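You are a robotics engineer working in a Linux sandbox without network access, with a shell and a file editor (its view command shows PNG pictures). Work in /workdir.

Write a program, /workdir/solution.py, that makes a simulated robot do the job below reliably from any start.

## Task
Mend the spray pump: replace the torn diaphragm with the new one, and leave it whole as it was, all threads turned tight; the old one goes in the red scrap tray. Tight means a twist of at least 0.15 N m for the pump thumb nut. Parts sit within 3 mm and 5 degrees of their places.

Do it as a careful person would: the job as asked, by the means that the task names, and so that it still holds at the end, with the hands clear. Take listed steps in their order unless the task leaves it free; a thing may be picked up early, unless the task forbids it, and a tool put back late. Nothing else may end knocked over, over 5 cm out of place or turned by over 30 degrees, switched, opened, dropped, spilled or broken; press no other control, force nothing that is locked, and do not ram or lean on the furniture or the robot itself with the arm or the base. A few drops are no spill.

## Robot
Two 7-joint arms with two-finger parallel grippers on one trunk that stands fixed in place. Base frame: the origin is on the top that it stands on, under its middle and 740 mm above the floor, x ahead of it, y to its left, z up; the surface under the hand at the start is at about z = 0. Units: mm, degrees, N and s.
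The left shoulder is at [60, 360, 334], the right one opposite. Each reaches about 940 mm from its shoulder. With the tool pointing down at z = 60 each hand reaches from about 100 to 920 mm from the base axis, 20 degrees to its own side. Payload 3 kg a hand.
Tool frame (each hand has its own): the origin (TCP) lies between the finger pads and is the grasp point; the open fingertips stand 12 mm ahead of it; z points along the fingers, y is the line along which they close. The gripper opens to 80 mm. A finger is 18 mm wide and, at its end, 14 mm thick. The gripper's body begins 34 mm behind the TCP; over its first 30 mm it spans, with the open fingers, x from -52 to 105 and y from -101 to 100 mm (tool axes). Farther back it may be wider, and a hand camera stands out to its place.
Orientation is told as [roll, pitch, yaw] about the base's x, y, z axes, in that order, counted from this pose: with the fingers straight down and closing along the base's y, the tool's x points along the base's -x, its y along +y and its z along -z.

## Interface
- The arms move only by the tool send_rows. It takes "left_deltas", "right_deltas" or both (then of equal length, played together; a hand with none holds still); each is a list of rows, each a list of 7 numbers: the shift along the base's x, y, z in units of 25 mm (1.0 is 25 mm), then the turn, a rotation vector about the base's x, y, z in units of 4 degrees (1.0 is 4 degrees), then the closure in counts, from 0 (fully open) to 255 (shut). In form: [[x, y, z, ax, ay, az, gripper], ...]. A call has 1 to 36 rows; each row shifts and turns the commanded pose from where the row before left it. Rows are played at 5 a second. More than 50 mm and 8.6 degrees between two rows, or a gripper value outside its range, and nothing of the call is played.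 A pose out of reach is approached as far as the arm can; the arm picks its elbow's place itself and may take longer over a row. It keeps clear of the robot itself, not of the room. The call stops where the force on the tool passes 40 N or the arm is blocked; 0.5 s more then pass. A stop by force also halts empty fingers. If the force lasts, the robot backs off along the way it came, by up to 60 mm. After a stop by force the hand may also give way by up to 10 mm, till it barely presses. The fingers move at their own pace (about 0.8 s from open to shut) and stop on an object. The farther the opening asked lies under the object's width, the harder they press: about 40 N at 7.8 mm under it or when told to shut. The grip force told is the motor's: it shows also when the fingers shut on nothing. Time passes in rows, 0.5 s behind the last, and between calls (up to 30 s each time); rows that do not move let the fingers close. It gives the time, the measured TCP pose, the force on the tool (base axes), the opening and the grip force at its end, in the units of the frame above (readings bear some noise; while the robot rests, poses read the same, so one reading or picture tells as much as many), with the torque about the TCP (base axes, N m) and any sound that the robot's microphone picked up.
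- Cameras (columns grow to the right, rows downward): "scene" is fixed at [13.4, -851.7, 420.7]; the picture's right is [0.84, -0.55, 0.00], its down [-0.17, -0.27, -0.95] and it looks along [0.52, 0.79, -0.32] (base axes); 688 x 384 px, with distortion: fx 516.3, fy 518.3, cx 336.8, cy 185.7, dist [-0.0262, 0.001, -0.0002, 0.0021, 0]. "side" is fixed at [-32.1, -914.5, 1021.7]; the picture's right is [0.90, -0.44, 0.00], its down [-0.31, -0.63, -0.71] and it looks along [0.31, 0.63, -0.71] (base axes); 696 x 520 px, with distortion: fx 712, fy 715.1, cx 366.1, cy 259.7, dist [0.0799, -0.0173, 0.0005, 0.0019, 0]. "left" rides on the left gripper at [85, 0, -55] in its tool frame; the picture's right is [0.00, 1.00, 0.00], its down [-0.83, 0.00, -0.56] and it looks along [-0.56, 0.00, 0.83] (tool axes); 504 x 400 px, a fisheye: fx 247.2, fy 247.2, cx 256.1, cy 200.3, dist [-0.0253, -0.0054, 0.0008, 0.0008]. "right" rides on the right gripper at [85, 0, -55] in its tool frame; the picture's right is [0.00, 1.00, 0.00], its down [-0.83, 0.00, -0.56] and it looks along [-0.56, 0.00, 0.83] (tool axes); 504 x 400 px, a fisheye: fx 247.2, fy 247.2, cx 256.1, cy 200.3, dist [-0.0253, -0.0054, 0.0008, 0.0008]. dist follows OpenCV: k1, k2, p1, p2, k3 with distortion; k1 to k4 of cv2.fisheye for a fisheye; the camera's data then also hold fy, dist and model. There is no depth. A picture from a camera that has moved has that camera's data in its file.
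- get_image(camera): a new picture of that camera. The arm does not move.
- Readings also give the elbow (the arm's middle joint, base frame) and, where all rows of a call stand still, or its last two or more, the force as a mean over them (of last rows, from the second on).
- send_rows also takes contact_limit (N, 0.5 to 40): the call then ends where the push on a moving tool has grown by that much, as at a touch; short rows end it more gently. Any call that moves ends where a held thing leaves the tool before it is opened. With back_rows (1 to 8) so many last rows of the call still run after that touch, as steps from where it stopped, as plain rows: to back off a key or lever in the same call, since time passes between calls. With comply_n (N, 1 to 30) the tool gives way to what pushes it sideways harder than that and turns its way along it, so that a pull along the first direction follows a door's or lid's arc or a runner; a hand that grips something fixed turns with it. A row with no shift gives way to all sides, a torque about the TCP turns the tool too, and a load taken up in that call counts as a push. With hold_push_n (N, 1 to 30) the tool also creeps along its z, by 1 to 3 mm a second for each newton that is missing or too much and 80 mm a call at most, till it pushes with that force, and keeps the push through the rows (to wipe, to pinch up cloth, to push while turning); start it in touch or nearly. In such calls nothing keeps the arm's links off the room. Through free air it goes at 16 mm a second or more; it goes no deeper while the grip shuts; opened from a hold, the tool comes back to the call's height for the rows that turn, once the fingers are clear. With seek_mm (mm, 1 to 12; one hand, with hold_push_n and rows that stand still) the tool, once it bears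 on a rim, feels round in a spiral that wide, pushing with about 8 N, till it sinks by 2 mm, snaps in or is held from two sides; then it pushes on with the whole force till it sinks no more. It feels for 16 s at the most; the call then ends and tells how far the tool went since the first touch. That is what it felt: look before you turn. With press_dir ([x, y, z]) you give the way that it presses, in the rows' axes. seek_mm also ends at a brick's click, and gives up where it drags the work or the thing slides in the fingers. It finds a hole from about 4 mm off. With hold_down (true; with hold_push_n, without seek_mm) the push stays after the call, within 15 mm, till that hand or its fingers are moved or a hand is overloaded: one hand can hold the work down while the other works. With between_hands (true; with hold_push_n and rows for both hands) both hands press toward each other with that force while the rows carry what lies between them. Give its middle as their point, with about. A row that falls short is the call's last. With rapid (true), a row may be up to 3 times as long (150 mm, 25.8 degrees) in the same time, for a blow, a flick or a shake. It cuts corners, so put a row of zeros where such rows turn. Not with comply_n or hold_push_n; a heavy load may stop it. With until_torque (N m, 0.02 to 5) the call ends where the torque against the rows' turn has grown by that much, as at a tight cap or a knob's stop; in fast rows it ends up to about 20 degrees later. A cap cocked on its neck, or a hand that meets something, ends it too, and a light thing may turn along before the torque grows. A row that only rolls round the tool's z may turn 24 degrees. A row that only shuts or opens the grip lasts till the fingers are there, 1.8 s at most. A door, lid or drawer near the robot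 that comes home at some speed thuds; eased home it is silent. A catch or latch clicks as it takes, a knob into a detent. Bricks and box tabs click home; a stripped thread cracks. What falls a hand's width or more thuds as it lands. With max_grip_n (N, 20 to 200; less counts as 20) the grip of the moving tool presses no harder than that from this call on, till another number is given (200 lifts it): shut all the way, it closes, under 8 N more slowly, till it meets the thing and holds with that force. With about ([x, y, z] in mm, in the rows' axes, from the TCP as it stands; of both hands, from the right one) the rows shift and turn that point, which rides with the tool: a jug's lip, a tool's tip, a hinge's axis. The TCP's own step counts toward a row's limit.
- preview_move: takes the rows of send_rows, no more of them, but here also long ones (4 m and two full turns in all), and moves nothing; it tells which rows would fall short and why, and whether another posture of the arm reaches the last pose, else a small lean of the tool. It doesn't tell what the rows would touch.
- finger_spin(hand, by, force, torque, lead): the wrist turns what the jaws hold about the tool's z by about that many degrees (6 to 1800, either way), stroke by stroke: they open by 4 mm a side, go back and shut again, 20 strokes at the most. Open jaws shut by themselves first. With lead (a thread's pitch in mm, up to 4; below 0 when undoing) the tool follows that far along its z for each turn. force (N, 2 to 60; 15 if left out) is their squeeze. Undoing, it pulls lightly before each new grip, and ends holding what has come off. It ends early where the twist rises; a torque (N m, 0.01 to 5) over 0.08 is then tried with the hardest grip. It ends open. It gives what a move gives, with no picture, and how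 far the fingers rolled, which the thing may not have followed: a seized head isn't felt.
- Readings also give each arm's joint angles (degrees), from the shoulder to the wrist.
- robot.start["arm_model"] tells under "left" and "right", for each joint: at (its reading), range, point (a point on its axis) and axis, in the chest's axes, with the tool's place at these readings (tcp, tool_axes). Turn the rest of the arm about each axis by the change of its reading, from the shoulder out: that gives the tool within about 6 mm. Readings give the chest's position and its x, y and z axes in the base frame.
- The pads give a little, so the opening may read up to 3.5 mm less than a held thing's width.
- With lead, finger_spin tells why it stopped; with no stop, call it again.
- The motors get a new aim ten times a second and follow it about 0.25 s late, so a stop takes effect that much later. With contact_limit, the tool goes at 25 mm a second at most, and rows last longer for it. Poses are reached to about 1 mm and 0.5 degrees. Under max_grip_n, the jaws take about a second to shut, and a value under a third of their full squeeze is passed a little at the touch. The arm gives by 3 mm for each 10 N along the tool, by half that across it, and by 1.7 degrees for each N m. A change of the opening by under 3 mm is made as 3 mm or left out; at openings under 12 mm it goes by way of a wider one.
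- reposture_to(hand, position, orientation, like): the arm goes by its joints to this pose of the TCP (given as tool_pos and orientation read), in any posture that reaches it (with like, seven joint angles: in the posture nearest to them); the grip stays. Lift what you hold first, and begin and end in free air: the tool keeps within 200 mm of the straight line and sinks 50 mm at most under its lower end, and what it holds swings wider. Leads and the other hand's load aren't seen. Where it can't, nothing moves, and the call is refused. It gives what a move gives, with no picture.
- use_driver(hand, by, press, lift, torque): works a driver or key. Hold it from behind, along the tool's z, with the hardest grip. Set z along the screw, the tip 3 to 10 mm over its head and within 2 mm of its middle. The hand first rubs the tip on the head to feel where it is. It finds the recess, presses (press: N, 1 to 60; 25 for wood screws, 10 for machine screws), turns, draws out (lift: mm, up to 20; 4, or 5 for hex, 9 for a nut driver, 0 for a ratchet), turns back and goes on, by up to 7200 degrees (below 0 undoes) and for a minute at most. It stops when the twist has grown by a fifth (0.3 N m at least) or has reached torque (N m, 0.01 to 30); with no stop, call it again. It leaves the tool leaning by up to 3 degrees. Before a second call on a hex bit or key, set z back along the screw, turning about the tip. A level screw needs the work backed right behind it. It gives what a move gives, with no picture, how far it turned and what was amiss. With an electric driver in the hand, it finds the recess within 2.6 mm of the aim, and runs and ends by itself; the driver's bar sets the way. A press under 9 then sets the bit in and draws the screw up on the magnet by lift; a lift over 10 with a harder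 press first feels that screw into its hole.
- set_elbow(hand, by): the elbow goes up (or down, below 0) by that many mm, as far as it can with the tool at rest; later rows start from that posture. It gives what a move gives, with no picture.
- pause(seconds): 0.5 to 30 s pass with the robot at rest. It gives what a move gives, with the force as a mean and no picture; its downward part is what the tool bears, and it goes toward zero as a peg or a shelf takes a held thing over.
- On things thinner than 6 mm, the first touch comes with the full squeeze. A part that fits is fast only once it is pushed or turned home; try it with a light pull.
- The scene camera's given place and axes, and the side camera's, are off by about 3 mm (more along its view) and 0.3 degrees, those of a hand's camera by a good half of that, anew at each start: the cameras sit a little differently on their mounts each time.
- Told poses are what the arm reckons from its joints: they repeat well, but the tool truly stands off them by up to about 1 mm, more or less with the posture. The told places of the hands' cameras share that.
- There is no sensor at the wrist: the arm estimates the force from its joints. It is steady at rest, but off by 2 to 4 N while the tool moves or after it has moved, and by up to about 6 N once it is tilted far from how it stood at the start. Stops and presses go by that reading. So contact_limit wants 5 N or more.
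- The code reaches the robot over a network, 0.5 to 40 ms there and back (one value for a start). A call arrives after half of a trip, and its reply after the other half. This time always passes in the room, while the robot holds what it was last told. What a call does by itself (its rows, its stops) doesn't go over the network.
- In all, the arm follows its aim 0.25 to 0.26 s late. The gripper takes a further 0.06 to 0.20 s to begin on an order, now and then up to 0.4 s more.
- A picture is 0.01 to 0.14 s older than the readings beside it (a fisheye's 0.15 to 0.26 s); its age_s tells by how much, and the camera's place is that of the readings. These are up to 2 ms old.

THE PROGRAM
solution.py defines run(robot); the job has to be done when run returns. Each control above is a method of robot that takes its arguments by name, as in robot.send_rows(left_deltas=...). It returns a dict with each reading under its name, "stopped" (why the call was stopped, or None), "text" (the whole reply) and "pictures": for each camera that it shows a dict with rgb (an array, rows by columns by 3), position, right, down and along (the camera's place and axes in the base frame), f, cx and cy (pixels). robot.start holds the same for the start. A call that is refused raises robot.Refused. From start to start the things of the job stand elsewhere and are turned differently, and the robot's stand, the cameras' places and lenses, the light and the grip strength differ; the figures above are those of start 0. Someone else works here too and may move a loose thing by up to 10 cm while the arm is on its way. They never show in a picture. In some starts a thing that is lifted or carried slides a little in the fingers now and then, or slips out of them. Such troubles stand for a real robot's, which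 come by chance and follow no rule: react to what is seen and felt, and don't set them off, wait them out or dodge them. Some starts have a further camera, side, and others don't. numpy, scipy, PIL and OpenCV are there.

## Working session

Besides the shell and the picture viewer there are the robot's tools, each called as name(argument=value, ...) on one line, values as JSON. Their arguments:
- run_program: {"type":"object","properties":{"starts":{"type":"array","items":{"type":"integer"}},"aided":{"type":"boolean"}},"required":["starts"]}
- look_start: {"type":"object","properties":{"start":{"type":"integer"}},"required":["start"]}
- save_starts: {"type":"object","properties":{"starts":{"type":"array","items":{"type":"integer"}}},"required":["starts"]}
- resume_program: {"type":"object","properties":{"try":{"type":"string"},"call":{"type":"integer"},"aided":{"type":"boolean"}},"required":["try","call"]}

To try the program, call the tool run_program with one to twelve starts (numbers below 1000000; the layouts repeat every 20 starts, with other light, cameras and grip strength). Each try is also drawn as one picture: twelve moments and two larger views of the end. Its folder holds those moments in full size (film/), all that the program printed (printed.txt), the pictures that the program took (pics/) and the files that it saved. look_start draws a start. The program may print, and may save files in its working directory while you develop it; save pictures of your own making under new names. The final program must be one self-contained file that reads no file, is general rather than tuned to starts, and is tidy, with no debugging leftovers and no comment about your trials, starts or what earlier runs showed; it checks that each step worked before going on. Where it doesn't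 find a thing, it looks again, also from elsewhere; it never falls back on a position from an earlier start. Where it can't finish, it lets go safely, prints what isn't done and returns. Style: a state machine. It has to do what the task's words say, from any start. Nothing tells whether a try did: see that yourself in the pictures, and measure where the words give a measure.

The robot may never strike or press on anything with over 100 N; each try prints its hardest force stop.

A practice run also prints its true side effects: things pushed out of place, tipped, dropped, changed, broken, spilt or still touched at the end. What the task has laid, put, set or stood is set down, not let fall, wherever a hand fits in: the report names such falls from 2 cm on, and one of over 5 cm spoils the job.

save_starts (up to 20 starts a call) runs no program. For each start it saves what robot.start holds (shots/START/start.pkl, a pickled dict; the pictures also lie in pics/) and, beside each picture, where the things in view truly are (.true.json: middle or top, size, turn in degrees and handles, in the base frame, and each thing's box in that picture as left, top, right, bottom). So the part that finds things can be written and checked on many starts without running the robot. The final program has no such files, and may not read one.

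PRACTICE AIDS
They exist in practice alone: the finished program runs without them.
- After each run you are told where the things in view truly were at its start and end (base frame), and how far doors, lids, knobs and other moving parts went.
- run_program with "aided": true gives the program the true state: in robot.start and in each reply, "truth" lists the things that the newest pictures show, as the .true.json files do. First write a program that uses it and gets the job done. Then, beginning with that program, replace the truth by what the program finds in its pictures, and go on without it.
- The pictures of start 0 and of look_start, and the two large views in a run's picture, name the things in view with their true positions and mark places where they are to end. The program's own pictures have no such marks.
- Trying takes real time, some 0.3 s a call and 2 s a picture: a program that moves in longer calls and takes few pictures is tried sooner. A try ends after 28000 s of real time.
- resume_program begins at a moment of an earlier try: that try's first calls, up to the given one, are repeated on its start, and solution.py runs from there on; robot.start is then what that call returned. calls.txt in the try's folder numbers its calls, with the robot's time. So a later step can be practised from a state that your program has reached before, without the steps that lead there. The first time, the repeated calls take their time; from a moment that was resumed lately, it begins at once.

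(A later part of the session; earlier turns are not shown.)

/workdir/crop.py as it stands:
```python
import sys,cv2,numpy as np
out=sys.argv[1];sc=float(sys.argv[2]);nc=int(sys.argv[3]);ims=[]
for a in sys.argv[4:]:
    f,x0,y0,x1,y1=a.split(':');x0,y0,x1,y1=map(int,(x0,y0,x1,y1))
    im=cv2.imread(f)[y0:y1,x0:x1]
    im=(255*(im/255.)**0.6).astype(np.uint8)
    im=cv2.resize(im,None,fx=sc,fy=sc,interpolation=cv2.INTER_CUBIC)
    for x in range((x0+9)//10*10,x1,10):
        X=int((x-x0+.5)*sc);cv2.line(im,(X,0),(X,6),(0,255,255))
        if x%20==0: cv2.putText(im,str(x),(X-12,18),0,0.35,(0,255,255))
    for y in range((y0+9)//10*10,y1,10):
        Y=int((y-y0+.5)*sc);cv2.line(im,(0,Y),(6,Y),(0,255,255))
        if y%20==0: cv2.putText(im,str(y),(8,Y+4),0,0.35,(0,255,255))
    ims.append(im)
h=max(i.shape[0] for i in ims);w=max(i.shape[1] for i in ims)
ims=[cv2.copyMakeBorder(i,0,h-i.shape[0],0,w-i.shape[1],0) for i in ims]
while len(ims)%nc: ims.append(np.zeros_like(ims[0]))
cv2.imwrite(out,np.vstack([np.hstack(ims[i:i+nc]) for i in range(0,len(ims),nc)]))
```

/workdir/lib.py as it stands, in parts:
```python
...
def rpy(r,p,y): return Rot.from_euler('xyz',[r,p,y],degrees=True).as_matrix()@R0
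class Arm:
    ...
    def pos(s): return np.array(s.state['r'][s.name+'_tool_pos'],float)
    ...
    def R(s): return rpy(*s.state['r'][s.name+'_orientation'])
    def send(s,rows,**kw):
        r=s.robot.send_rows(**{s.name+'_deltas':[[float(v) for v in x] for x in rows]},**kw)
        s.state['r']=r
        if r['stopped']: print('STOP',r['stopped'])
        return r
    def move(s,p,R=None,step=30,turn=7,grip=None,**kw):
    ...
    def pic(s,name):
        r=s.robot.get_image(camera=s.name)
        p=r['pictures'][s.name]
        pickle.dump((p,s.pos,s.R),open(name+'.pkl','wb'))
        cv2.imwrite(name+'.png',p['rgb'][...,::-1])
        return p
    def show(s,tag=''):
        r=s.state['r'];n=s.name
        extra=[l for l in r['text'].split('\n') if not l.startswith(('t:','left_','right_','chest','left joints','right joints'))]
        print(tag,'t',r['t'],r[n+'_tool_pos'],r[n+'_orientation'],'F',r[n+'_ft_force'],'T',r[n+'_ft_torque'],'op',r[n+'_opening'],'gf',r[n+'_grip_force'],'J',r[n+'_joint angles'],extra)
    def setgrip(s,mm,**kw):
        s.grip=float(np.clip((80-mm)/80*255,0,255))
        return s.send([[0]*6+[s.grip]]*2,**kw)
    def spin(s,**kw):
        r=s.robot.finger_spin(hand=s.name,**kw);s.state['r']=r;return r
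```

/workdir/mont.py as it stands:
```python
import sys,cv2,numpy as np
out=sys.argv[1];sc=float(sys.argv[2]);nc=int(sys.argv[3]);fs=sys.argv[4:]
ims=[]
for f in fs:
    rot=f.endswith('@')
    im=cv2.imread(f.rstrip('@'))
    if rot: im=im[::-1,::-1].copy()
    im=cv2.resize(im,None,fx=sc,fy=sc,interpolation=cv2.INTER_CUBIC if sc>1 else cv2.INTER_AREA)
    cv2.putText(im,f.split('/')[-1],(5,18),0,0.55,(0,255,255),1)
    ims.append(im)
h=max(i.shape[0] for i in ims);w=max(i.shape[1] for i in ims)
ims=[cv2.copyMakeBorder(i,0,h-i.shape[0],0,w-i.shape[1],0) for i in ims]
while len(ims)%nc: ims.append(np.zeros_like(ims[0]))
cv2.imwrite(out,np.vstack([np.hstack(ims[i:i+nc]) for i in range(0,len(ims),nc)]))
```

View /workdir/v/a.png

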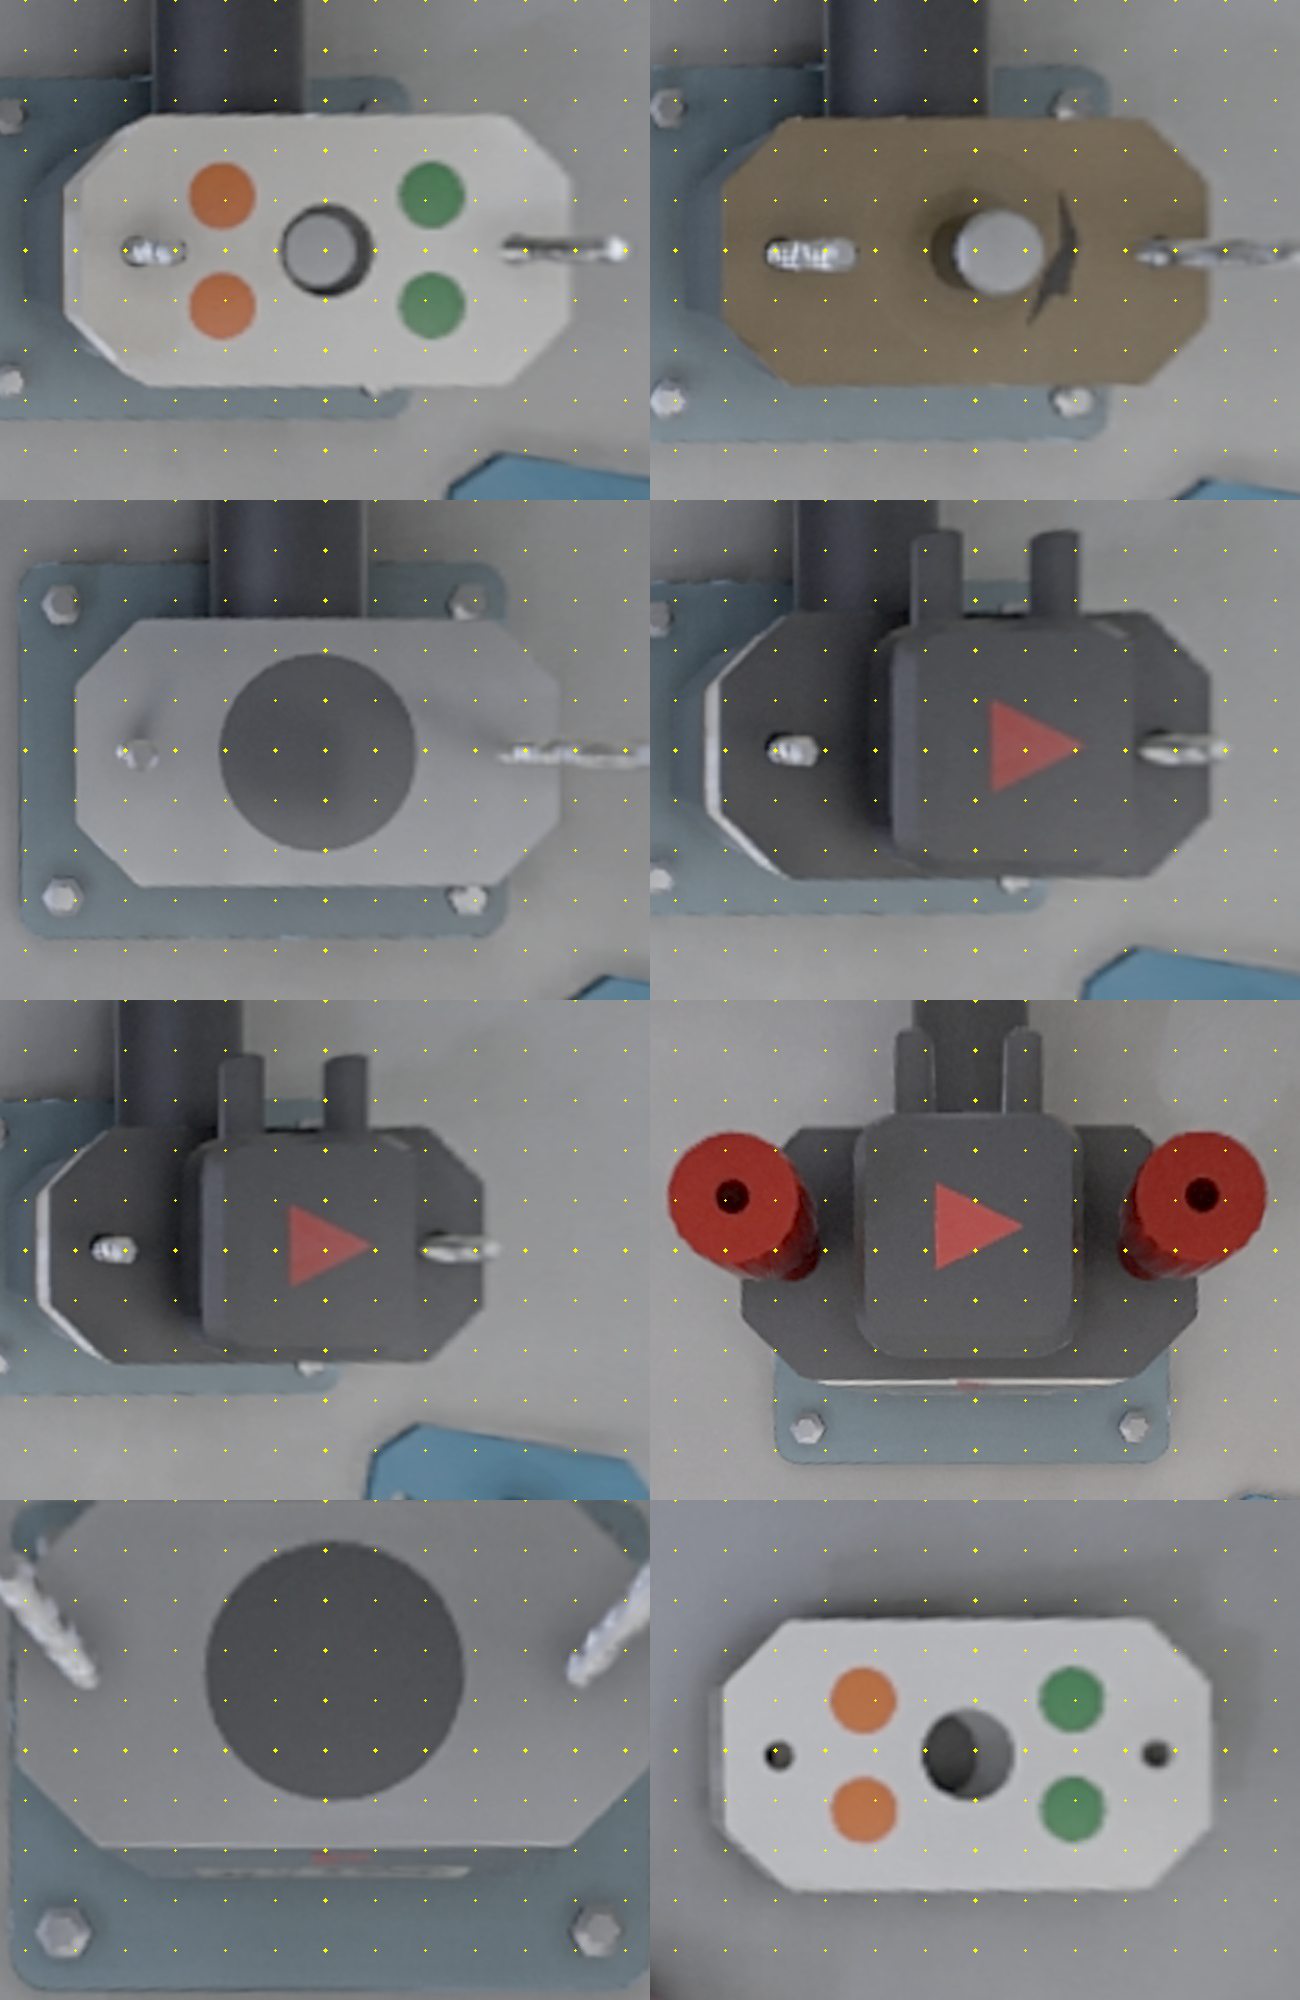

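```bash
cd /workdir; tail -2 runs/005_start0/calls.txt; python3 - <<'E'
import re
s=open('lib.py').read()
s=s.replace("if r['stopped']: print('STOP',r['stopped'])","pass")
s=s.replace("r[n+'_joint angles'],extra)","[e[:110] for e in extra])")
open('lib.py','w').write(s)
E
cat lib.py > solution.py; cat >> solution.py <<'E'
def run(robot):
    st={'r':robot.start}
    A=Arm(robot,'right',st); L=Arm(robot,'left',st)
    D=rpy(0,0,-90)
    L.grip=(80-40)/80*255
    def go(p,R):
        L.move(p,R);L.move(p,R)
    go([237,-223,120],rpy(0,0,-100));L.pic('n0')
    go([237,-223,25],rpy(0,0,-100));L.pic('n1')
    L.move([237,-223,5],step=2,contact_limit=7);L.show('finger touch')
    go([237,-223,L.pos[2]+1.5],rpy(0,0,-100));z0=L.pos[2]
    L.setgrip(0,max_grip_n=40);L.show('grip');L.pic('n2')
    L.move([237,-223,110]);
    go([330,-100,78+z0],D);L.pic('n3');L.show('above')
    L.move([330,-100,38+z0],D,step=2,contact_limit=6);L.show('down');L.pic('n4')
    L.setgrip(35)
    L.move([330,-100,120],D,grip=None);L.pic('n5')
    L.move([460,140,120],D,grip=0)
    go([460,140,13],D);z0=L.pos[2]
    L.setgrip(0,max_grip_n=40);L.show('grip');L.pic('w2')
    L.move([460,140,110]);
    go([330,-100,78+z0],D);L.pic('w3');L.show('above')
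    L.move([330,-100,40+z0],D,step=2,contact_limit=6);L.show('down');L.pic('w4')
    L.setgrip(80)
    L.move([330,-100,120],D);L.pic('w5')
    L.move([220.5,59,120],D);L.pic('x0')
    go([220.5,59-25,13],D);z0=L.pos[2];L.pic('x1')
    L.setgrip(0,max_grip_n=40);L.show('grip');L.pic('x2')
    L.move([220.5,59-25,110]);
    go([330,-125,78+z0],D);L.pic('x3');L.show('above')
    L.move([330,-125,52+z0],D,step=2,contact_limit=6);L.show('down');L.pic('x4')
    L.setgrip(80)
    L.move([330,-100,130],D);L.pic('x5')
    L.move([330,40,130],D,grip=128)
    go([330,40,26],D);z0=L.pos[2]
    L.setgrip(0,max_grip_n=30);L.show('grip');L.pic('y2')
    L.move([330,40,120]);
    go([330,-62,78+z0],D);L.pic('y3');L.show('above')
    L.move([330,-62,62+z0],D,step=1,contact_limit=6);L.show('down');L.pic('y4')
    for i in range(5):
        r=L.spin(by=1080,force=20,torque=0.3,lead=0.8);L.show('spin');L.pic('y5%d'%i)
        if 'stopped:' in r['text']: break
E
```

```text
103 538.8 s get_image
104 542.1 s send_rows
```

resume_program(try="005_start0", call=104)

```text
start 0: the program ran to its end; ended at 617 s after 63 calls; force stops 3, the hardest at 43 N; side effects: none; picture: runs/006_start0/film.png
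truly, at the start (base frame, mm): new diaphragm middle [237.0, -223.0, 7.0], turned -100.0 degrees; valve plate middle [330.0, -100.0, 51.0], turned -90.0 degrees; pump head middle [336.0, -100.0, 67.0], turned -90.0 degrees; pump thumb nut middle [330.0, -62.0, 76.0], turned -90.0 degrees; pump thumb nut middle [330.0, -138.0, 76.0], turned -90.0 degrees; torn diaphragm middle [330.0, -100.0, 48.0], turned -90.0 degrees; red scrap tray top [350.0, 280.0, 4.0], turned -90.0 degrees; pump leaflet middle [670.0, -202.0, 133.0], turned -87.0 degrees
truly, at the end (base frame, mm): new diaphragm middle [330.0, -100.0, 63.0], turned -90.0 degrees; valve plate middle [330.0, -100.0, 51.0], turned -90.0 degrees; pump head middle [379.0, -104.0, 59.0], turned -61.0 degrees; pump thumb nut middle [433.0, -38.0, 9.0], turned -60.0 degrees; pump thumb nut middle [380.0, 40.0, 14.0], turned -112.0 degrees; torn diaphragm middle [330.0, -100.0, 48.0], turned -90.0 degrees; red scrap tray top [350.0, 280.0, 4.0], turned -90.0 degrees; scrap tray middle [350.0, 280.0, 11.0], turned -90.0 degrees; pump leaflet middle [670.0, -202.0, 133.0], turned -87.0 degrees
-0.4, 0.0, -100.0] F [-0.3, -2.8, -0.6] T [0.2, -0.24, 0.1] op 14.6 gf 40.0 J ['stops so far: 3, the hardest at 43 N']
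above t 551.5 [330.4, -100.1, 95.8] [0.2, -0.1, -90.1] F [0.5, -2.1, -0.6] T [0.28, -0.12, 0.01] op 14.6 gf 40.1 J ['stops so far: 3, the hardest at 43 N']
down t 554.8 [330.1, -99.2, 74.0] [0.2, -0.1, -90.1] F [0.1, -0.8, 0.2] T [-0.02, -0.01, -0.04] op 14.6 gf 39.8 J ['stops so far: 3, the hardest at 43 N', 'stopped in row 14 (left hand): the force on the tool changed by as much as was asked; the commanded pose now l']
grip t 563.0 [460.3, 139.6, 13.8] [-0.2, -0.1, -89.9] F [-0.1, -1.9, 0.2] T [0.11, -0.08, 0.03] op 0.0 gf 28.8 J ['stops so far: 3, the hardest at 43 N']
above t 567.6 [330.3, -100.4, 92.8] [0.3, -0.4, -89.9] F [1.0, -2.1, -0.4] T [0.14, 0.07, -0.04] op 0.0 gf 29.1 J ['stops so far: 3, the hardest at 43 N']
down t 569.6 [330.1, -99.9, 82.8] [0.3, -0.3, -89.9] F [-0.6, -1.4, 0.2] T [0.23, -0.17, 0.06] op 0.0 gf 29.1 J ['stops so far: 3, the hardest at 43 N', 'stopped in row 7 (left hand): the force on the tool changed by as much as was asked; the commanded pose now li']
grip t 578.1 [220.0, 33.2, 12.6] [-0.1, 0.0, -89.9] F [0.5, -1.9, -1.4] T [0.23, 0.04, 0.13] op 53.3 gf 40.4 J ['stops so far: 3, the hardest at 43 N']
above t 582.1 [331.1, -125.1, 90.8] [0.2, 0.2, -90.0] F [0.2, -0.1, -1.3] T [0.02, 0.01, -0.06] op 53.3 gf 39.8 J ['stops so far: 3, the hardest at 43 N']
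down t 583.6 [330.4, -125.5, 85.5] [0.2, 0.2, -90.0] F [0.0, -0.4, -0.1] T [0.0, 0.01, 0.04] op 53.3 gf 39.9 J ['stops so far: 3, the hardest at 43 N', 'stopped in row 4 (left hand): the force on the tool changed by as much as was asked; the commanded pose now li']
grip t 590.9 [330.4, 40.6, 26.3] [0.1, -0.4, -89.6] F [-0.5, -2.4, 0.3] T [0.28, -0.09, -0.05] op 21.1 gf 26.9 J ['stops so far: 3, the hardest at 43 N']
above t 594.3 [330.3, -62.2, 105.3] [0.1, 0.0, -90.1] F [0.5, -0.6, 3.9] T [0.04, 0.05, -0.08] op 21.1 gf 27.3 J ['stops so far: 3, the hardest at 43 N']
down t 595.5 [330.2, -62.2, 105.4] [0.1, 0.0, -90.1] F [0.3, -0.8, 2.7] T [0.03, -0.05, -0.09] op 21.1 gf 26.8 J ['stops so far: 3, the hardest at 43 N', 'stopped in row 3 (left hand): the force on the tool changed by as much as was asked; the commanded pose now li']
spin t 616.9 [331.5, -61.6, 102.0] [-0.1, -0.1, -110.1] F [0.1, -2.3, -0.3] T [0.3, -0.08, 0.04] op 0.0 gf 22.9 J ['stops so far: 3, the hardest at 43 N', 'fingers rolled: 200.0', 'strokes: 2', 'stopped: the grip shut on nothing']
```

```bash
cd /workdir; D=runs/006_start0; head -3 $D/printed.txt | cut -c1-300; cat $D/calls.txt | head -70 | paste - - - -; echo; cat runs/005_start0/calls.txt | head -70 | paste - - - -;  python3 mont.py v/a.png 1.05 3 $D/n{0,2,3,4,5}.png $D/x{1,2,3,4}.png
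```

```text
finger touch t 545.0 [238.0, -223.5, 15.8] [0.1, 0.1, -99.8] F [-1.2, -1.4, 0.8] T [0.17, -0.24, 0.19] op 40.0 gf 0.0 J ['stops so far: 3, the hardest at 43 N', 'stopped in row 8 (left hand): the force on the tool changed by as much as was asked; the commanded pose now li']
grip t 547.7 [237.8, -223.6, 17.3] [-0.4, 0.0, -100.0] F [-0.3, -2.8, -0.6] T [0.2, -0.24, 0.1] op 14.6 gf 40.0 J ['stops so far: 3, the hardest at 43 N']
above t 551.5 [330.4, -100.1, 95.8] [0.2, -0.1, -90.1] F [0.5, -2.1, -0.6] T [0.28, -0.12, 0.01] op 14.6 gf 40.1 J ['stops so far: 3, the hardest at 43 N']
1 2.2 s send_rows	2 4.3 s send_rows	3 7.4 s send_rows	4 7.4 s get_image
5 8.3 s send_rows	6 9.7 s send_rows	7 11.4 s send_rows	8 11.4 s get_image
9 48.2 s finger_spin	10 48.2 s get_image	11 111.3 s finger_spin	12 111.3 s get_image
13 177.3 s finger_spin	14 177.4 s get_image	15 178.1 s send_rows	16 228.1 s finger_spin
17 228.2 s get_image	18 233.7 s send_rows	19 233.7 s get_image	20 235.0 s send_rows
21 235.1 s get_image	22 236.2 s send_rows	23 236.2 s get_image	24 238.3 s send_rows
25 238.3 s get_image	26 239.4 s send_rows	27 240.8 s send_rows	28 240.8 s get_image
29 242.5 s send_rows	30 242.5 s get_image	31 244.3 s send_rows	32 308.1 s finger_spin
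33 308.1 s get_image	34 374.7 s finger_spin	35 374.7 s get_image	36 443.9 s finger_spin
37 444.0 s get_image	38 449.1 s send_rows	39 457.7 s finger_spin	40 458.8 s send_rows
41 464.0 s send_rows	42 465.9 s send_rows	43 467.0 s send_rows	44 469.4 s send_rows
45 470.7 s send_rows	46 472.1 s send_rows	47 473.6 s send_rows	48 473.6 s get_image
49 476.4 s send_rows	50 476.4 s get_image	51 477.5 s send_rows	52 477.5 s get_image
53 479.0 s send_rows	54 479.1 s get_image	55 481.2 s send_rows	56 481.2 s get_image
57 483.1 s send_rows	58 484.3 s send_rows	59 486.2 s send_rows	60 487.5 s send_rows
61 488.8 s send_rows	62 488.8 s get_image	63 490.8 s send_rows	64 490.8 s get_image
65 493.7 s send_rows	66 493.7 s get_image	67 495.6 s send_rows	68 495.7 s get_image
69 497.1 s send_rows	70 497.1 s get_image		

1 2.2 s send_rows	2 4.3 s send_rows	3 7.4 s send_rows	4 7.4 s get_image
5 8.3 s send_rows	6 9.7 s send_rows	7 11.4 s send_rows	8 11.4 s get_image
9 48.2 s finger_spin	10 48.2 s get_image	11 111.3 s finger_spin	12 111.3 s get_image
13 177.3 s finger_spin	14 177.4 s get_image	15 178.1 s send_rows	16 228.1 s finger_spin
17 228.2 s get_image	18 233.7 s send_rows	19 233.7 s get_image	20 235.0 s send_rows
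21 235.1 s get_image	22 236.2 s send_rows	23 236.2 s get_image	24 238.3 s send_rows
25 238.3 s get_image	26 239.4 s send_rows	27 240.8 s send_rows	28 240.8 s get_image
29 242.5 s send_rows	30 242.5 s get_image	31 244.3 s send_rows	32 308.1 s finger_spin
33 308.1 s get_image	34 374.7 s finger_spin	35 374.7 s get_image	36 443.9 s finger_spin
37 444.0 s get_image	38 449.1 s send_rows	39 457.7 s finger_spin	40 458.8 s send_rows
41 464.0 s send_rows	42 465.9 s send_rows	43 467.0 s send_rows	44 469.4 s send_rows
45 470.7 s send_rows	46 472.1 s send_rows	47 473.6 s send_rows	48 473.6 s get_image
49 476.4 s send_rows	50 476.4 s get_image	51 477.5 s send_rows	52 477.5 s get_image
53 479.0 s send_rows	54 479.1 s get_image	55 481.2 s send_rows	56 481.2 s get_image
57 483.1 s send_rows	58 484.8 s send_rows	59 486.1 s send_rows	60 487.2 s send_rows
61 488.3 s send_rows	62 488.3 s get_image	63 490.3 s send_rows	64 490.3 s get_image
65 493.2 s send_rows	66 493.2 s get_image	67 495.2 s send_rows	68 495.2 s get_image
69 497.9 s send_rows	70 497.9 s get_image		
```

View /workdir/v/a.png

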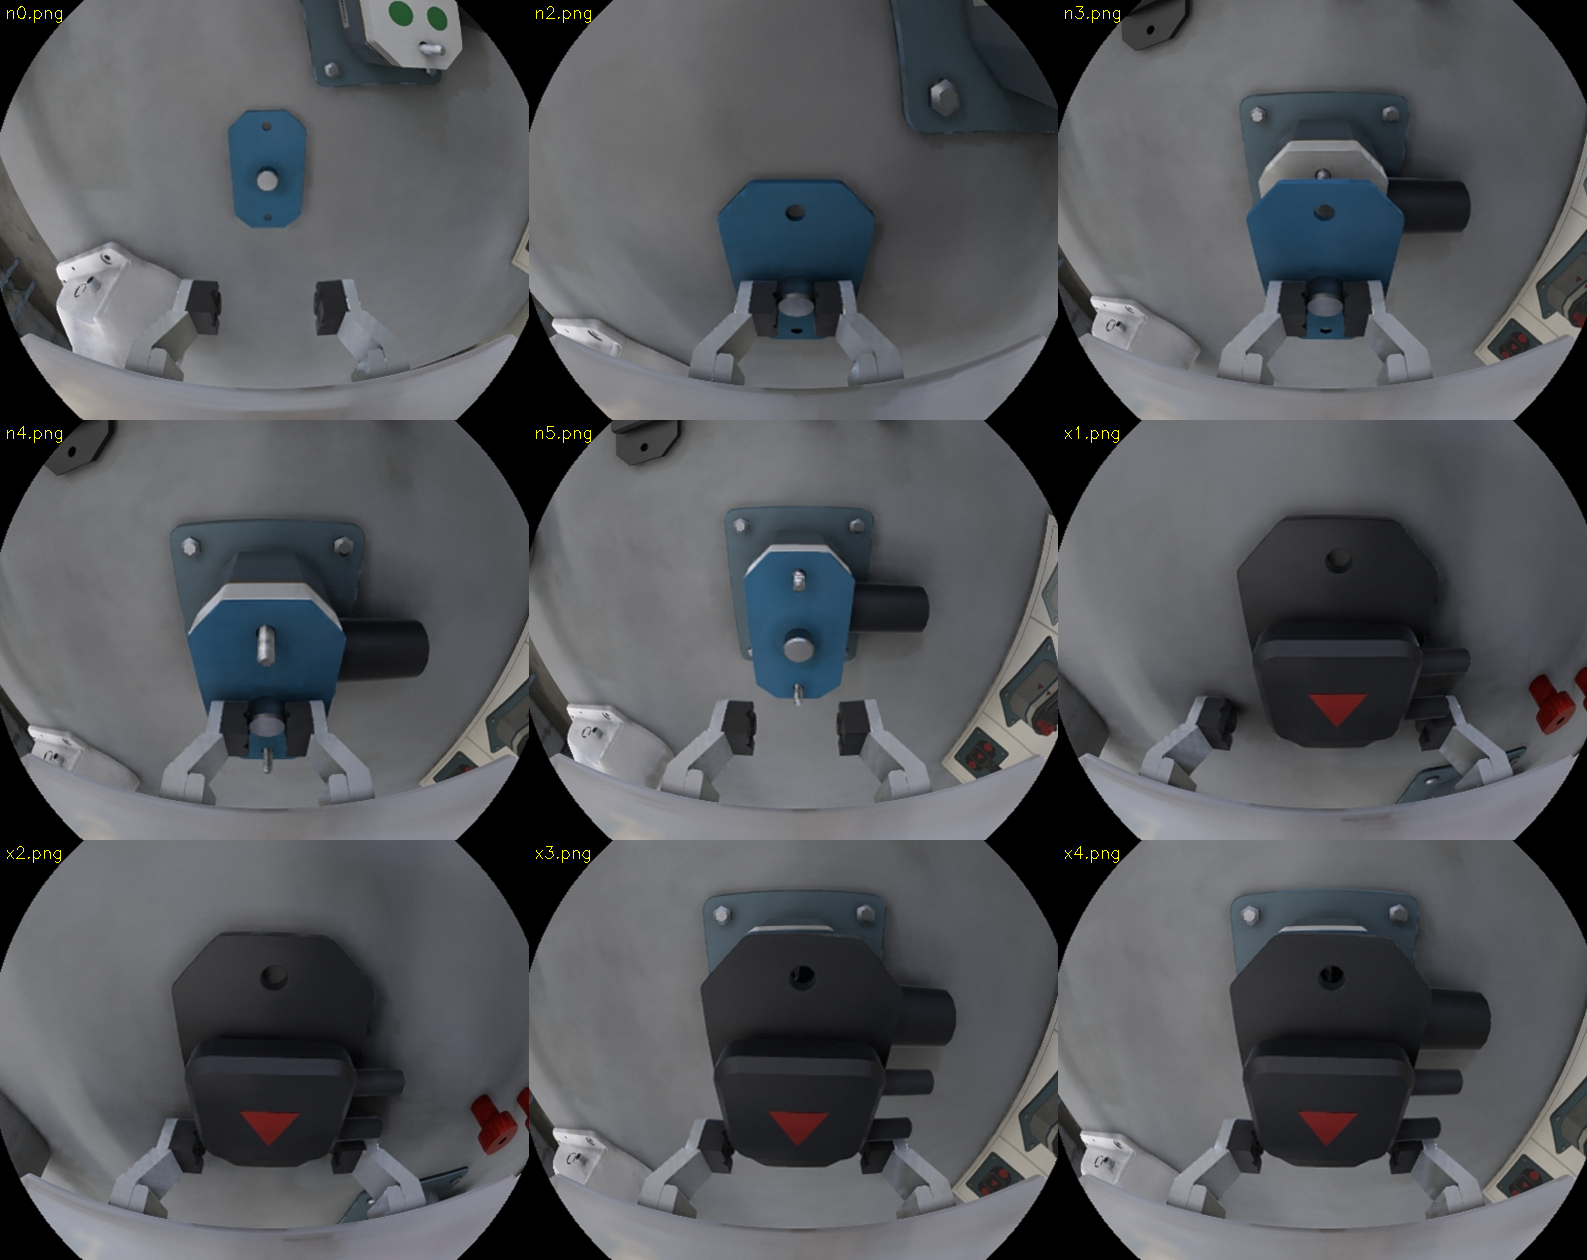

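```bash
cd /workdir; cat lib.py > solution.py; cat >> solution.py <<'E'
def run(robot):
    st={'r':robot.start}
    A=Arm(robot,'right',st); L=Arm(robot,'left',st)
    D=rpy(0,0,-90)
    A.move([450,-480,400])
    L.move([400,50,330])
    def go(p,R,n=4,tol=0.25,verbose=False):
        for i in range(n):
            L.move(p,R)
            e=L.pos-p;a=Rot.from_matrix(L.R@R.T).as_rotvec(degrees=True)
            if verbose: print('   err',e.round(1),a.round(2))
            if np.linalg.norm(e)<tol and np.linalg.norm(a)<0.2: break
    go([330,-100,160],D,8,0,True)
    for i in range(3):
        r=robot.pause(seconds=1.0);st['r']=r;L.show('pause')
    for k,(y,park) in enumerate([(-62,(300,40)),(-138,(360,40))]):
        L.move([330,y,120],rpy(0,0,-90),grip=128)
        L.move([330,y,120],rpy(0,0,-230))
        go([330,y,90],rpy(0,0,-230))
        L.show('start')
        if k==0:
            for i in range(8):
                r=L.spin(by=-1800,force=30,torque=1.0,lead=-0.8);L.show('spin');print(r['left_joint angles'])
                if r['left_grip_force']>5: break
                L.grip=(80-34)/80*255
                z=L.pos[2]
                y0=r['left_orientation'][2]
                if y0>125: y0-=360
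                L.move([330,y,z],rpy(0,0,(y0-230)/2));go([330,y,z],rpy(0,0,-230),2)
        else:
            g=(80-31)/80*255
            for i in range(6):
                rows=[[0]*6+[255]]+[[0,0,0.8*23/360/25,0,0,23/4,255]]*12+[[0]*6+[255]]+[[0]*6+[g]]+[[0,0,0,0,0,-23/4,g]]*12
                L.grip=g
                L.send(rows,max_grip_n=40);L.show('own')
            L.pic('own')
            for i in range(8):
                r=L.spin(by=-1800,force=30,lead=-0.8);L.show('spin')
                if r['left_grip_force']>5: break
        L.grip=255
        L.move([330,y,115],step=8,max_grip_n=30);L.show('up')
        y0=st['r']['left_orientation'][2]
        if y0>125: y0-=360
        L.move([330,y,115],rpy(0,0,(y0-90)/2))
        L.move([330,y,115],D)
        L.move([*park,115],D)
        L.move([*park,35],D)
        L.move([*park,15],D,step=2,contact_limit=6);L.show('down')
        L.setgrip(40)
        L.move([*park,125],D)
    for k,(y,park) in enumerate([(-62,(300,40)),(-138,(360,40))]):
        L.move([*park,125],D,grip=128)
        go([*park,26],D);z0=L.pos[2]
        L.setgrip(0,max_grip_n=30);L.show('grip')
        L.move([*park,115]);
        go([330,y,78+z0],D,verbose=True);L.pic('y3%d'%k);L.show('above')
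        L.move([330,y,62+z0],D,step=1,contact_limit=6);L.show('down');L.pic('y4%d'%k)
        for i in range(6):
            r=L.spin(by=1080,force=20,torque=0.3,lead=0.8);L.show('spin');L.pic('y5%d%d'%(k,i))
            if 'stopped:' in r['text']: break
        L.grip=128
        L.move([330,y,125]);L.move([330,y,125],D)
E
```

```text
(no output)
```

run_program(starts=[0])

```text
start 0: the program ran to its end; ended at 517 s after 98 calls; force stops 0; side effects: none; picture: runs/007_start0/film.png
truly, at the start (base frame, mm): new diaphragm middle [237.0, -223.0, 7.0], turned -100.0 degrees; valve plate middle [330.0, -100.0, 51.0], turned -90.0 degrees; pump head middle [336.0, -100.0, 67.0], turned -90.0 degrees; pump thumb nut middle [330.0, -62.0, 76.0], turned -90.0 degrees; pump thumb nut middle [330.0, -138.0, 76.0], turned -90.0 degrees; torn diaphragm middle [330.0, -100.0, 48.0], turned -90.0 degrees; red scrap tray top [350.0, 280.0, 4.0], turned -90.0 degrees; pump leaflet middle [670.0, -202.0, 133.0], turned -87.0 degrees
truly, at the end (base frame, mm): new diaphragm middle [237.0, -223.0, 7.0], turned -100.0 degrees; valve plate middle [330.0, -100.0, 51.0], turned -90.0 degrees; pump head middle [337.0, -100.0, 67.0], turned -90.0 degrees; pump thumb nut middle [330.0, -62.0, 76.0], turned -83.0 degrees; pump thumb nut middle [319.0, -168.0, 10.0], turned -6.0 degrees; torn diaphragm middle [330.0, -100.0, 48.0], turned -90.0 degrees; red scrap tray top [350.0, 280.0, 4.0], turned -90.0 degrees; pump leaflet middle [670.0, -202.0, 133.0], turned -87.0 degrees; scrap tray middle [350.0, 280.0, 11.0], turned -90.0 degrees
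 t 292.5 [329.8, -138.0, 103.1] [0.1, 0.0, 70.0] F [0.0, -1.7, -1.0] T [0.12, -0.15, 0.02] op 19.8 gf 27.4 J ['fingers rolled: -660.0', 'strokes: 4', 'stopped: it has come off its thread and is still held']
up t 293.4 [330.0, -137.8, 115.7] [0.1, 0.0, 70.0] F [-0.7, -1.1, -1.6] T [0.11, -0.15, 0.07] op 19.8 gf 27.0 J []
down t 303.7 [360.2, 40.1, 30.7] [0.2, 0.0, -90.3] F [0.3, -1.1, -0.2] T [0.23, -0.05, 0.03] op 19.8 gf 27.1 J ['stopped in row 5 (left hand): the force on the tool changed by as much as was asked; the commanded pose now li']
grip t 312.2 [299.8, 39.9, 25.5] [0.0, 0.0, -90.2] F [-0.1, -1.3, 0.1] T [0.19, -0.17, 0.0] op 21.4 gf 27.5 J []
   err [ 1.4 -0.1  0. ] [-0.2  0.2 -0.1]
   err [-0.1 -0.2 -0.1] [-0.2  0.1 -0.1]
   err [-1.   0.5  0. ] [ 0.2 -0.2  0.4]
   err [-0.2 -0.4  0. ] [ 0.2 -0.1 -0.1]
above t 316.9 [329.8, -62.4, 103.7] [0.1, 0.2, -90.1] F [1.7, -1.3, -1.4] T [0.22, -0.01, 0.08] op 21.4 gf 27.7 J []
down t 320.1 [329.8, -62.2, 93.4] [-0.1, -0.3, -90.1] F [-0.8, -0.9, -0.1] T [0.02, -0.16, 0.2] op 21.4 gf 27.3 J ['stopped in row 14 (left hand): the force on the tool changed by as much as was asked; the commanded pose now l']
spin t 381.1 [329.8, -61.9, 90.2] [0.1, 0.1, 88.7] F [0.1, -1.5, -1.9] T [0.17, -0.06, 0.05] op 34.4 gf 0.0 J ['fingers rolled: 1080.0', 'strokes: 7']
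spin t 440.9 [329.7, -62.2, 90.4] [-0.1, -0.2, 68.2] F [0.1, -2.4, -0.2] T [0.23, -0.1, -0.07] op 34.1 gf 0.1 J ['fingers rolled: 920.0', 'strokes: 6']
spin t 475.9 [329.8, -62.0, 90.7] [-0.1, -0.3, -118.0] F [0.4, -1.7, -0.6] T [0.08, 0.1, -0.06] op 31.9 gf 0.0 J ['fingers rolled: 233.0', 'strokes: 4', 'stopped: the twist at the wrist rose to the torque asked for']
grip t 484.9 [360.3, 39.8, 26.0] [-0.3, -0.3, -89.6] F [1.1, -1.3, -0.8] T [0.13, 0.08, -0.03] op 20.1 gf 27.8 J []
   err [ 0.5 -0.5  0.1] [-0.1 -0.2  0.1]
   err [-0.2  0.2 -0.4] [-0.1 -0.2 -0.4]
   err [-0.2  0.2  0.8] [0.1 0.2 0.1]
   err [ 0.8 -0.4 -0.4] [0.1 0.2 0.1]
above t 490.1 [330.8, -138.4, 103.7] [-0.2, 0.1, -89.9] F [1.3, -1.0, 0.7] T [0.03, 0.11, 0.02] op 19.8 gf 27.2 J []
down t 493.2 [329.6, -138.1, 94.8] [0.2, -0.1, -89.9] F [-0.2, -0.7, 0.9] T [0.0, -0.04, 0.19] op 19.8 gf 27.7 J ['stopped in row 13 (left hand): the force on the tool changed by as much as was asked; the commanded pose now l']
spin t 514.6 [330.4, -137.7, 90.6] [-0.1, 0.0, -110.3] F [0.5, -2.1, -0.7] T [0.39, -0.07, 0.02] op 0.0 gf 0.0 J ['fingers rolled: 200.0', 'strokes: 2', 'stopped: the grip shut on nothing']
```

```bash
cd /workdir; cat runs/007_start0/printed.txt | cut -c1-330
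```

```text
   err [ 0.2 -0.9  0.4] [ 0.5 -0.  -0.3]
   err [-0.4  0.8  0.4] [-0.3 -0.1  0.3]
   err [-0.1 -0.8 -0.2] [ 0.   0.3 -0.2]
   err [0.3 0.3 0.6] [-0.3 -0.1  0.3]
   err [ 0.3  0.  -0.2] [ 0.4 -0.  -0.2]
   err [-0.3  0.5 -0.5] [-0.3 -0.1 -0.2]
   err [ 0.1 -0.2 -0.1] [0.4 0.  0.3]
   err [ 0.   0.1 -0.3] [-0.2 -0.  -0. ]
pause t 13.9 [330.2, -99.9, 159.7] [-0.1, -0.1, -90.0] F [1.2, -1.7, -0.7] T [0.06, -0.12, -0.02] op 80.0 gf 0.0 J []
pause t 15.5 [330.2, -99.9, 159.7] [-0.1, -0.1, -90.0] F [1.1, -1.8, -0.8] T [0.06, -0.14, -0.02] op 80.0 gf 0.0 J []
pause t 17.0 [330.2, -99.9, 159.7] [-0.1, -0.1, -90.0] F [1.0, -1.7, -0.8] T [0.07, -0.14, -0.04] op 80.0 gf 0.0 J []
start t 25.7 [330.6, -62.0, 90.0] [0.5, 0.1, 129.9] F [0.5, -1.6, -1.2] T [0.13, -0.04, 0.02] op 40.0 gf 0.0 J []
spin t 92.5 [329.6, -62.3, 91.4] [0.3, 1.0, 80.5] F [0.8, -2.3, -1.5] T [0.16, -0.04, -0.04] op 34.1 gf 0.1 J ['fingers rolled: -1030.0', 'strokes: 6']
[92.7, 21.3, -32.4, 136.3, 26.8, 27.5, 118.6]
spin t 171.0 [329.3, -62.4, 94.0] [0.7, -0.1, 80.3] F [0.9, -1.5, -0.4] T [0.25, -0.01, 0.02] op 34.4 gf 0.1 J ['fingers rolled: -1030.0', 'strokes: 6']
[95.5, 21.8, -35.3, 135.6, 26.8, 29.6, 118.6]
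spin t 193.1 [329.8, -62.4, 99.5] [0.0, 0.4, 79.9] F [0.5, -1.4, -1.4] T [0.06, -0.03, 0.0] op 21.4 gf 26.7 J ['fingers rolled: -310.0', 'strokes: 2', 'stopped: it has come off its thread and is still held']
[94.8, 20.4, -34.8, 136.4, 25.2, 28.6, 119.4]
up t 194.0 [329.6, -61.8, 115.2] [0.0, 0.4, 79.9] F [-0.4, -1.9, -2.3] T [0.08, -0.1, -0.03] op 21.1 gf 39.6 J []
down t 204.5 [300.2, 40.0, 27.0] [-0.1, 0.0, -90.1] F [0.1, -1.6, 1.5] T [0.28, -0.2, 0.01] op 21.1 gf 39.1 J ['stopped in row 6 (left hand): the force on the tool changed by as much as was asked; the commanded pose now li']
start t 216.6 [329.9, -137.7, 90.7] [-0.1, -0.1, 129.9] F [0.0, -1.4, 0.1] T [0.18, -0.22, -0.01] op 40.3 gf 0.1 J []
own t 223.3 [330.3, -138.0, 91.6] [0.1, 0.0, 130.1] F [0.1, -2.8, 0.0] T [0.13, -0.06, 0.06] op 31.0 gf 0.2 J []
own t 230.0 [329.8, -137.5, 92.1] [0.2, 0.4, 129.9] F [-1.3, -0.4, 0.6] T [0.09, -0.35, -0.12] op 30.4 gf 0.1 J []
own t 236.3 [329.6, -138.0, 93.6] [0.1, 0.5, 129.8] F [-0.8, -1.7, 0.0] T [0.14, -0.3, 0.07] op 30.7 gf 0.0 J []
own t 242.8 [329.2, -138.3, 95.5] [0.0, 0.5, 129.5] F [-0.6, -2.4, -0.3] T [0.16, -0.16, 0.01] op 30.7 gf 0.0 J []
own t 249.5 [329.5, -137.8, 96.0] [0.1, 0.3, 129.6] F [0.8, -1.1, 0.5] T [0.11, 0.04, -0.03] op 30.7 gf 0.0 J []
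own t 255.8 [330.0, -138.2, 97.5] [0.0, 0.5, 129.6] F [0.7, -1.5, -0.9] T [0.19, -0.12, 0.13] op 30.7 gf 0.0 J []
spin t 292.5 [329.8, -138.0, 103.1] [0.1, 0.0, 70.0] F [0.0, -1.7, -1.0] T [0.12, -0.15, 0.02] op 19.8 gf 27.4 J ['fingers rolled: -660.0', 'strokes: 4', 'stopped: it has come off its thread and is still held']
up t 293.4 [330.0, -137.8, 115.7] [0.1, 0.0, 70.0] F [-0.7, -1.1, -1.6] T [0.11, -0.15, 0.07] op 19.8 gf 27.0 J []
down t 303.7 [360.2, 40.1, 30.7] [0.2, 0.0, -90.3] F [0.3, -1.1, -0.2] T [0.23, -0.05, 0.03] op 19.8 gf 27.1 J ['stopped in row 5 (left hand): the force on the tool changed by as much as was asked; the commanded pose now li']
grip t 312.2 [299.8, 39.9, 25.5] [0.0, 0.0, -90.2] F [-0.1, -1.3, 0.1] T [0.19, -0.17, 0.0] op 21.4 gf 27.5 J []
   err [ 1.4 -0.1  0. ] [-0.2  0.2 -0.1]
   err [-0.1 -0.2 -0.1] [-0.2  0.1 -0.1]
   err [-1.   0.5  0. ] [ 0.2 -0.2  0.4]
   err [-0.2 -0.4  0. ] [ 0.2 -0.1 -0.1]
above t 316.9 [329.8, -62.4, 103.7] [0.1, 0.2, -90.1] F [1.7, -1.3, -1.4] T [0.22, -0.01, 0.08] op 21.4 gf 27.7 J []
down t 320.1 [329.8, -62.2, 93.4] [-0.1, -0.3, -90.1] F [-0.8, -0.9, -0.1] T [0.02, -0.16, 0.2] op 21.4 gf 27.3 J ['stopped in row 14 (left hand): the force on the tool changed by as much as was asked; the commanded pose now l']
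spin t 381.1 [329.8, -61.9, 90.2] [0.1, 0.1, 88.7] F [0.1, -1.5, -1.9] T [0.17, -0.06, 0.05] op 34.4 gf 0.0 J ['fingers rolled: 1080.0', 'strokes: 7']
spin t 440.9 [329.7, -62.2, 90.4] [-0.1, -0.2, 68.2] F [0.1, -2.4, -0.2] T [0.23, -0.1, -0.07] op 34.1 gf 0.1 J ['fingers rolled: 920.0', 'strokes: 6']
spin t 475.9 [329.8, -62.0, 90.7] [-0.1, -0.3, -118.0] F [0.4, -1.7, -0.6] T [0.08, 0.1, -0.06] op 31.9 gf 0.0 J ['fingers rolled: 233.0', 'strokes: 4', 'stopped: the twist at the wrist rose to the torque asked for']
grip t 484.9 [360.3, 39.8, 26.0] [-0.3, -0.3, -89.6] F [1.1, -1.3, -0.8] T [0.13, 0.08, -0.03] op 20.1 gf 27.8 J []
   err [ 0.5 -0.5  0.1] [-0.1 -0.2  0.1]
   err [-0.2  0.2 -0.4] [-0.1 -0.2 -0.4]
   err [-0.2  0.2  0.8] [0.1 0.2 0.1]
   err [ 0.8 -0.4 -0.4] [0.1 0.2 0.1]
above t 490.1 [330.8, -138.4, 103.7] [-0.2, 0.1, -89.9] F [1.3, -1.0, 0.7] T [0.03, 0.11, 0.02] op 19.8 gf 27.2 J []
down t 493.2 [329.6, -138.1, 94.8] [0.2, -0.1, -89.9] F [-0.2, -0.7, 0.9] T [0.0, -0.04, 0.19] op 19.8 gf 27.7 J ['stopped in row 13 (left hand): the force on the tool changed by as much as was asked; the commanded pose now l']
spin t 514.6 [330.4, -137.7, 90.6] [-0.1, 0.0, -110.3] F [0.5, -2.1, -0.7] T [0.39, -0.07, 0.02] op 0.0 gf 0.0 J ['fingers rolled: 200.0', 'strokes: 2', 'stopped: the grip shut on nothing']
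```

```bash
cd /workdir; D=runs/007_start0; python3 crop.py v/a.png 3.5 3 $D/y30.png:180:170:330:340 $D/y40.png:180:170:330:340 $D/y500.png:180:170:330:340 $D/y31.png:180:170:330:340 $D/y41.png:180:170:330:340 $D/y510.png:180:170:330:340
```

```text
(no output)
```

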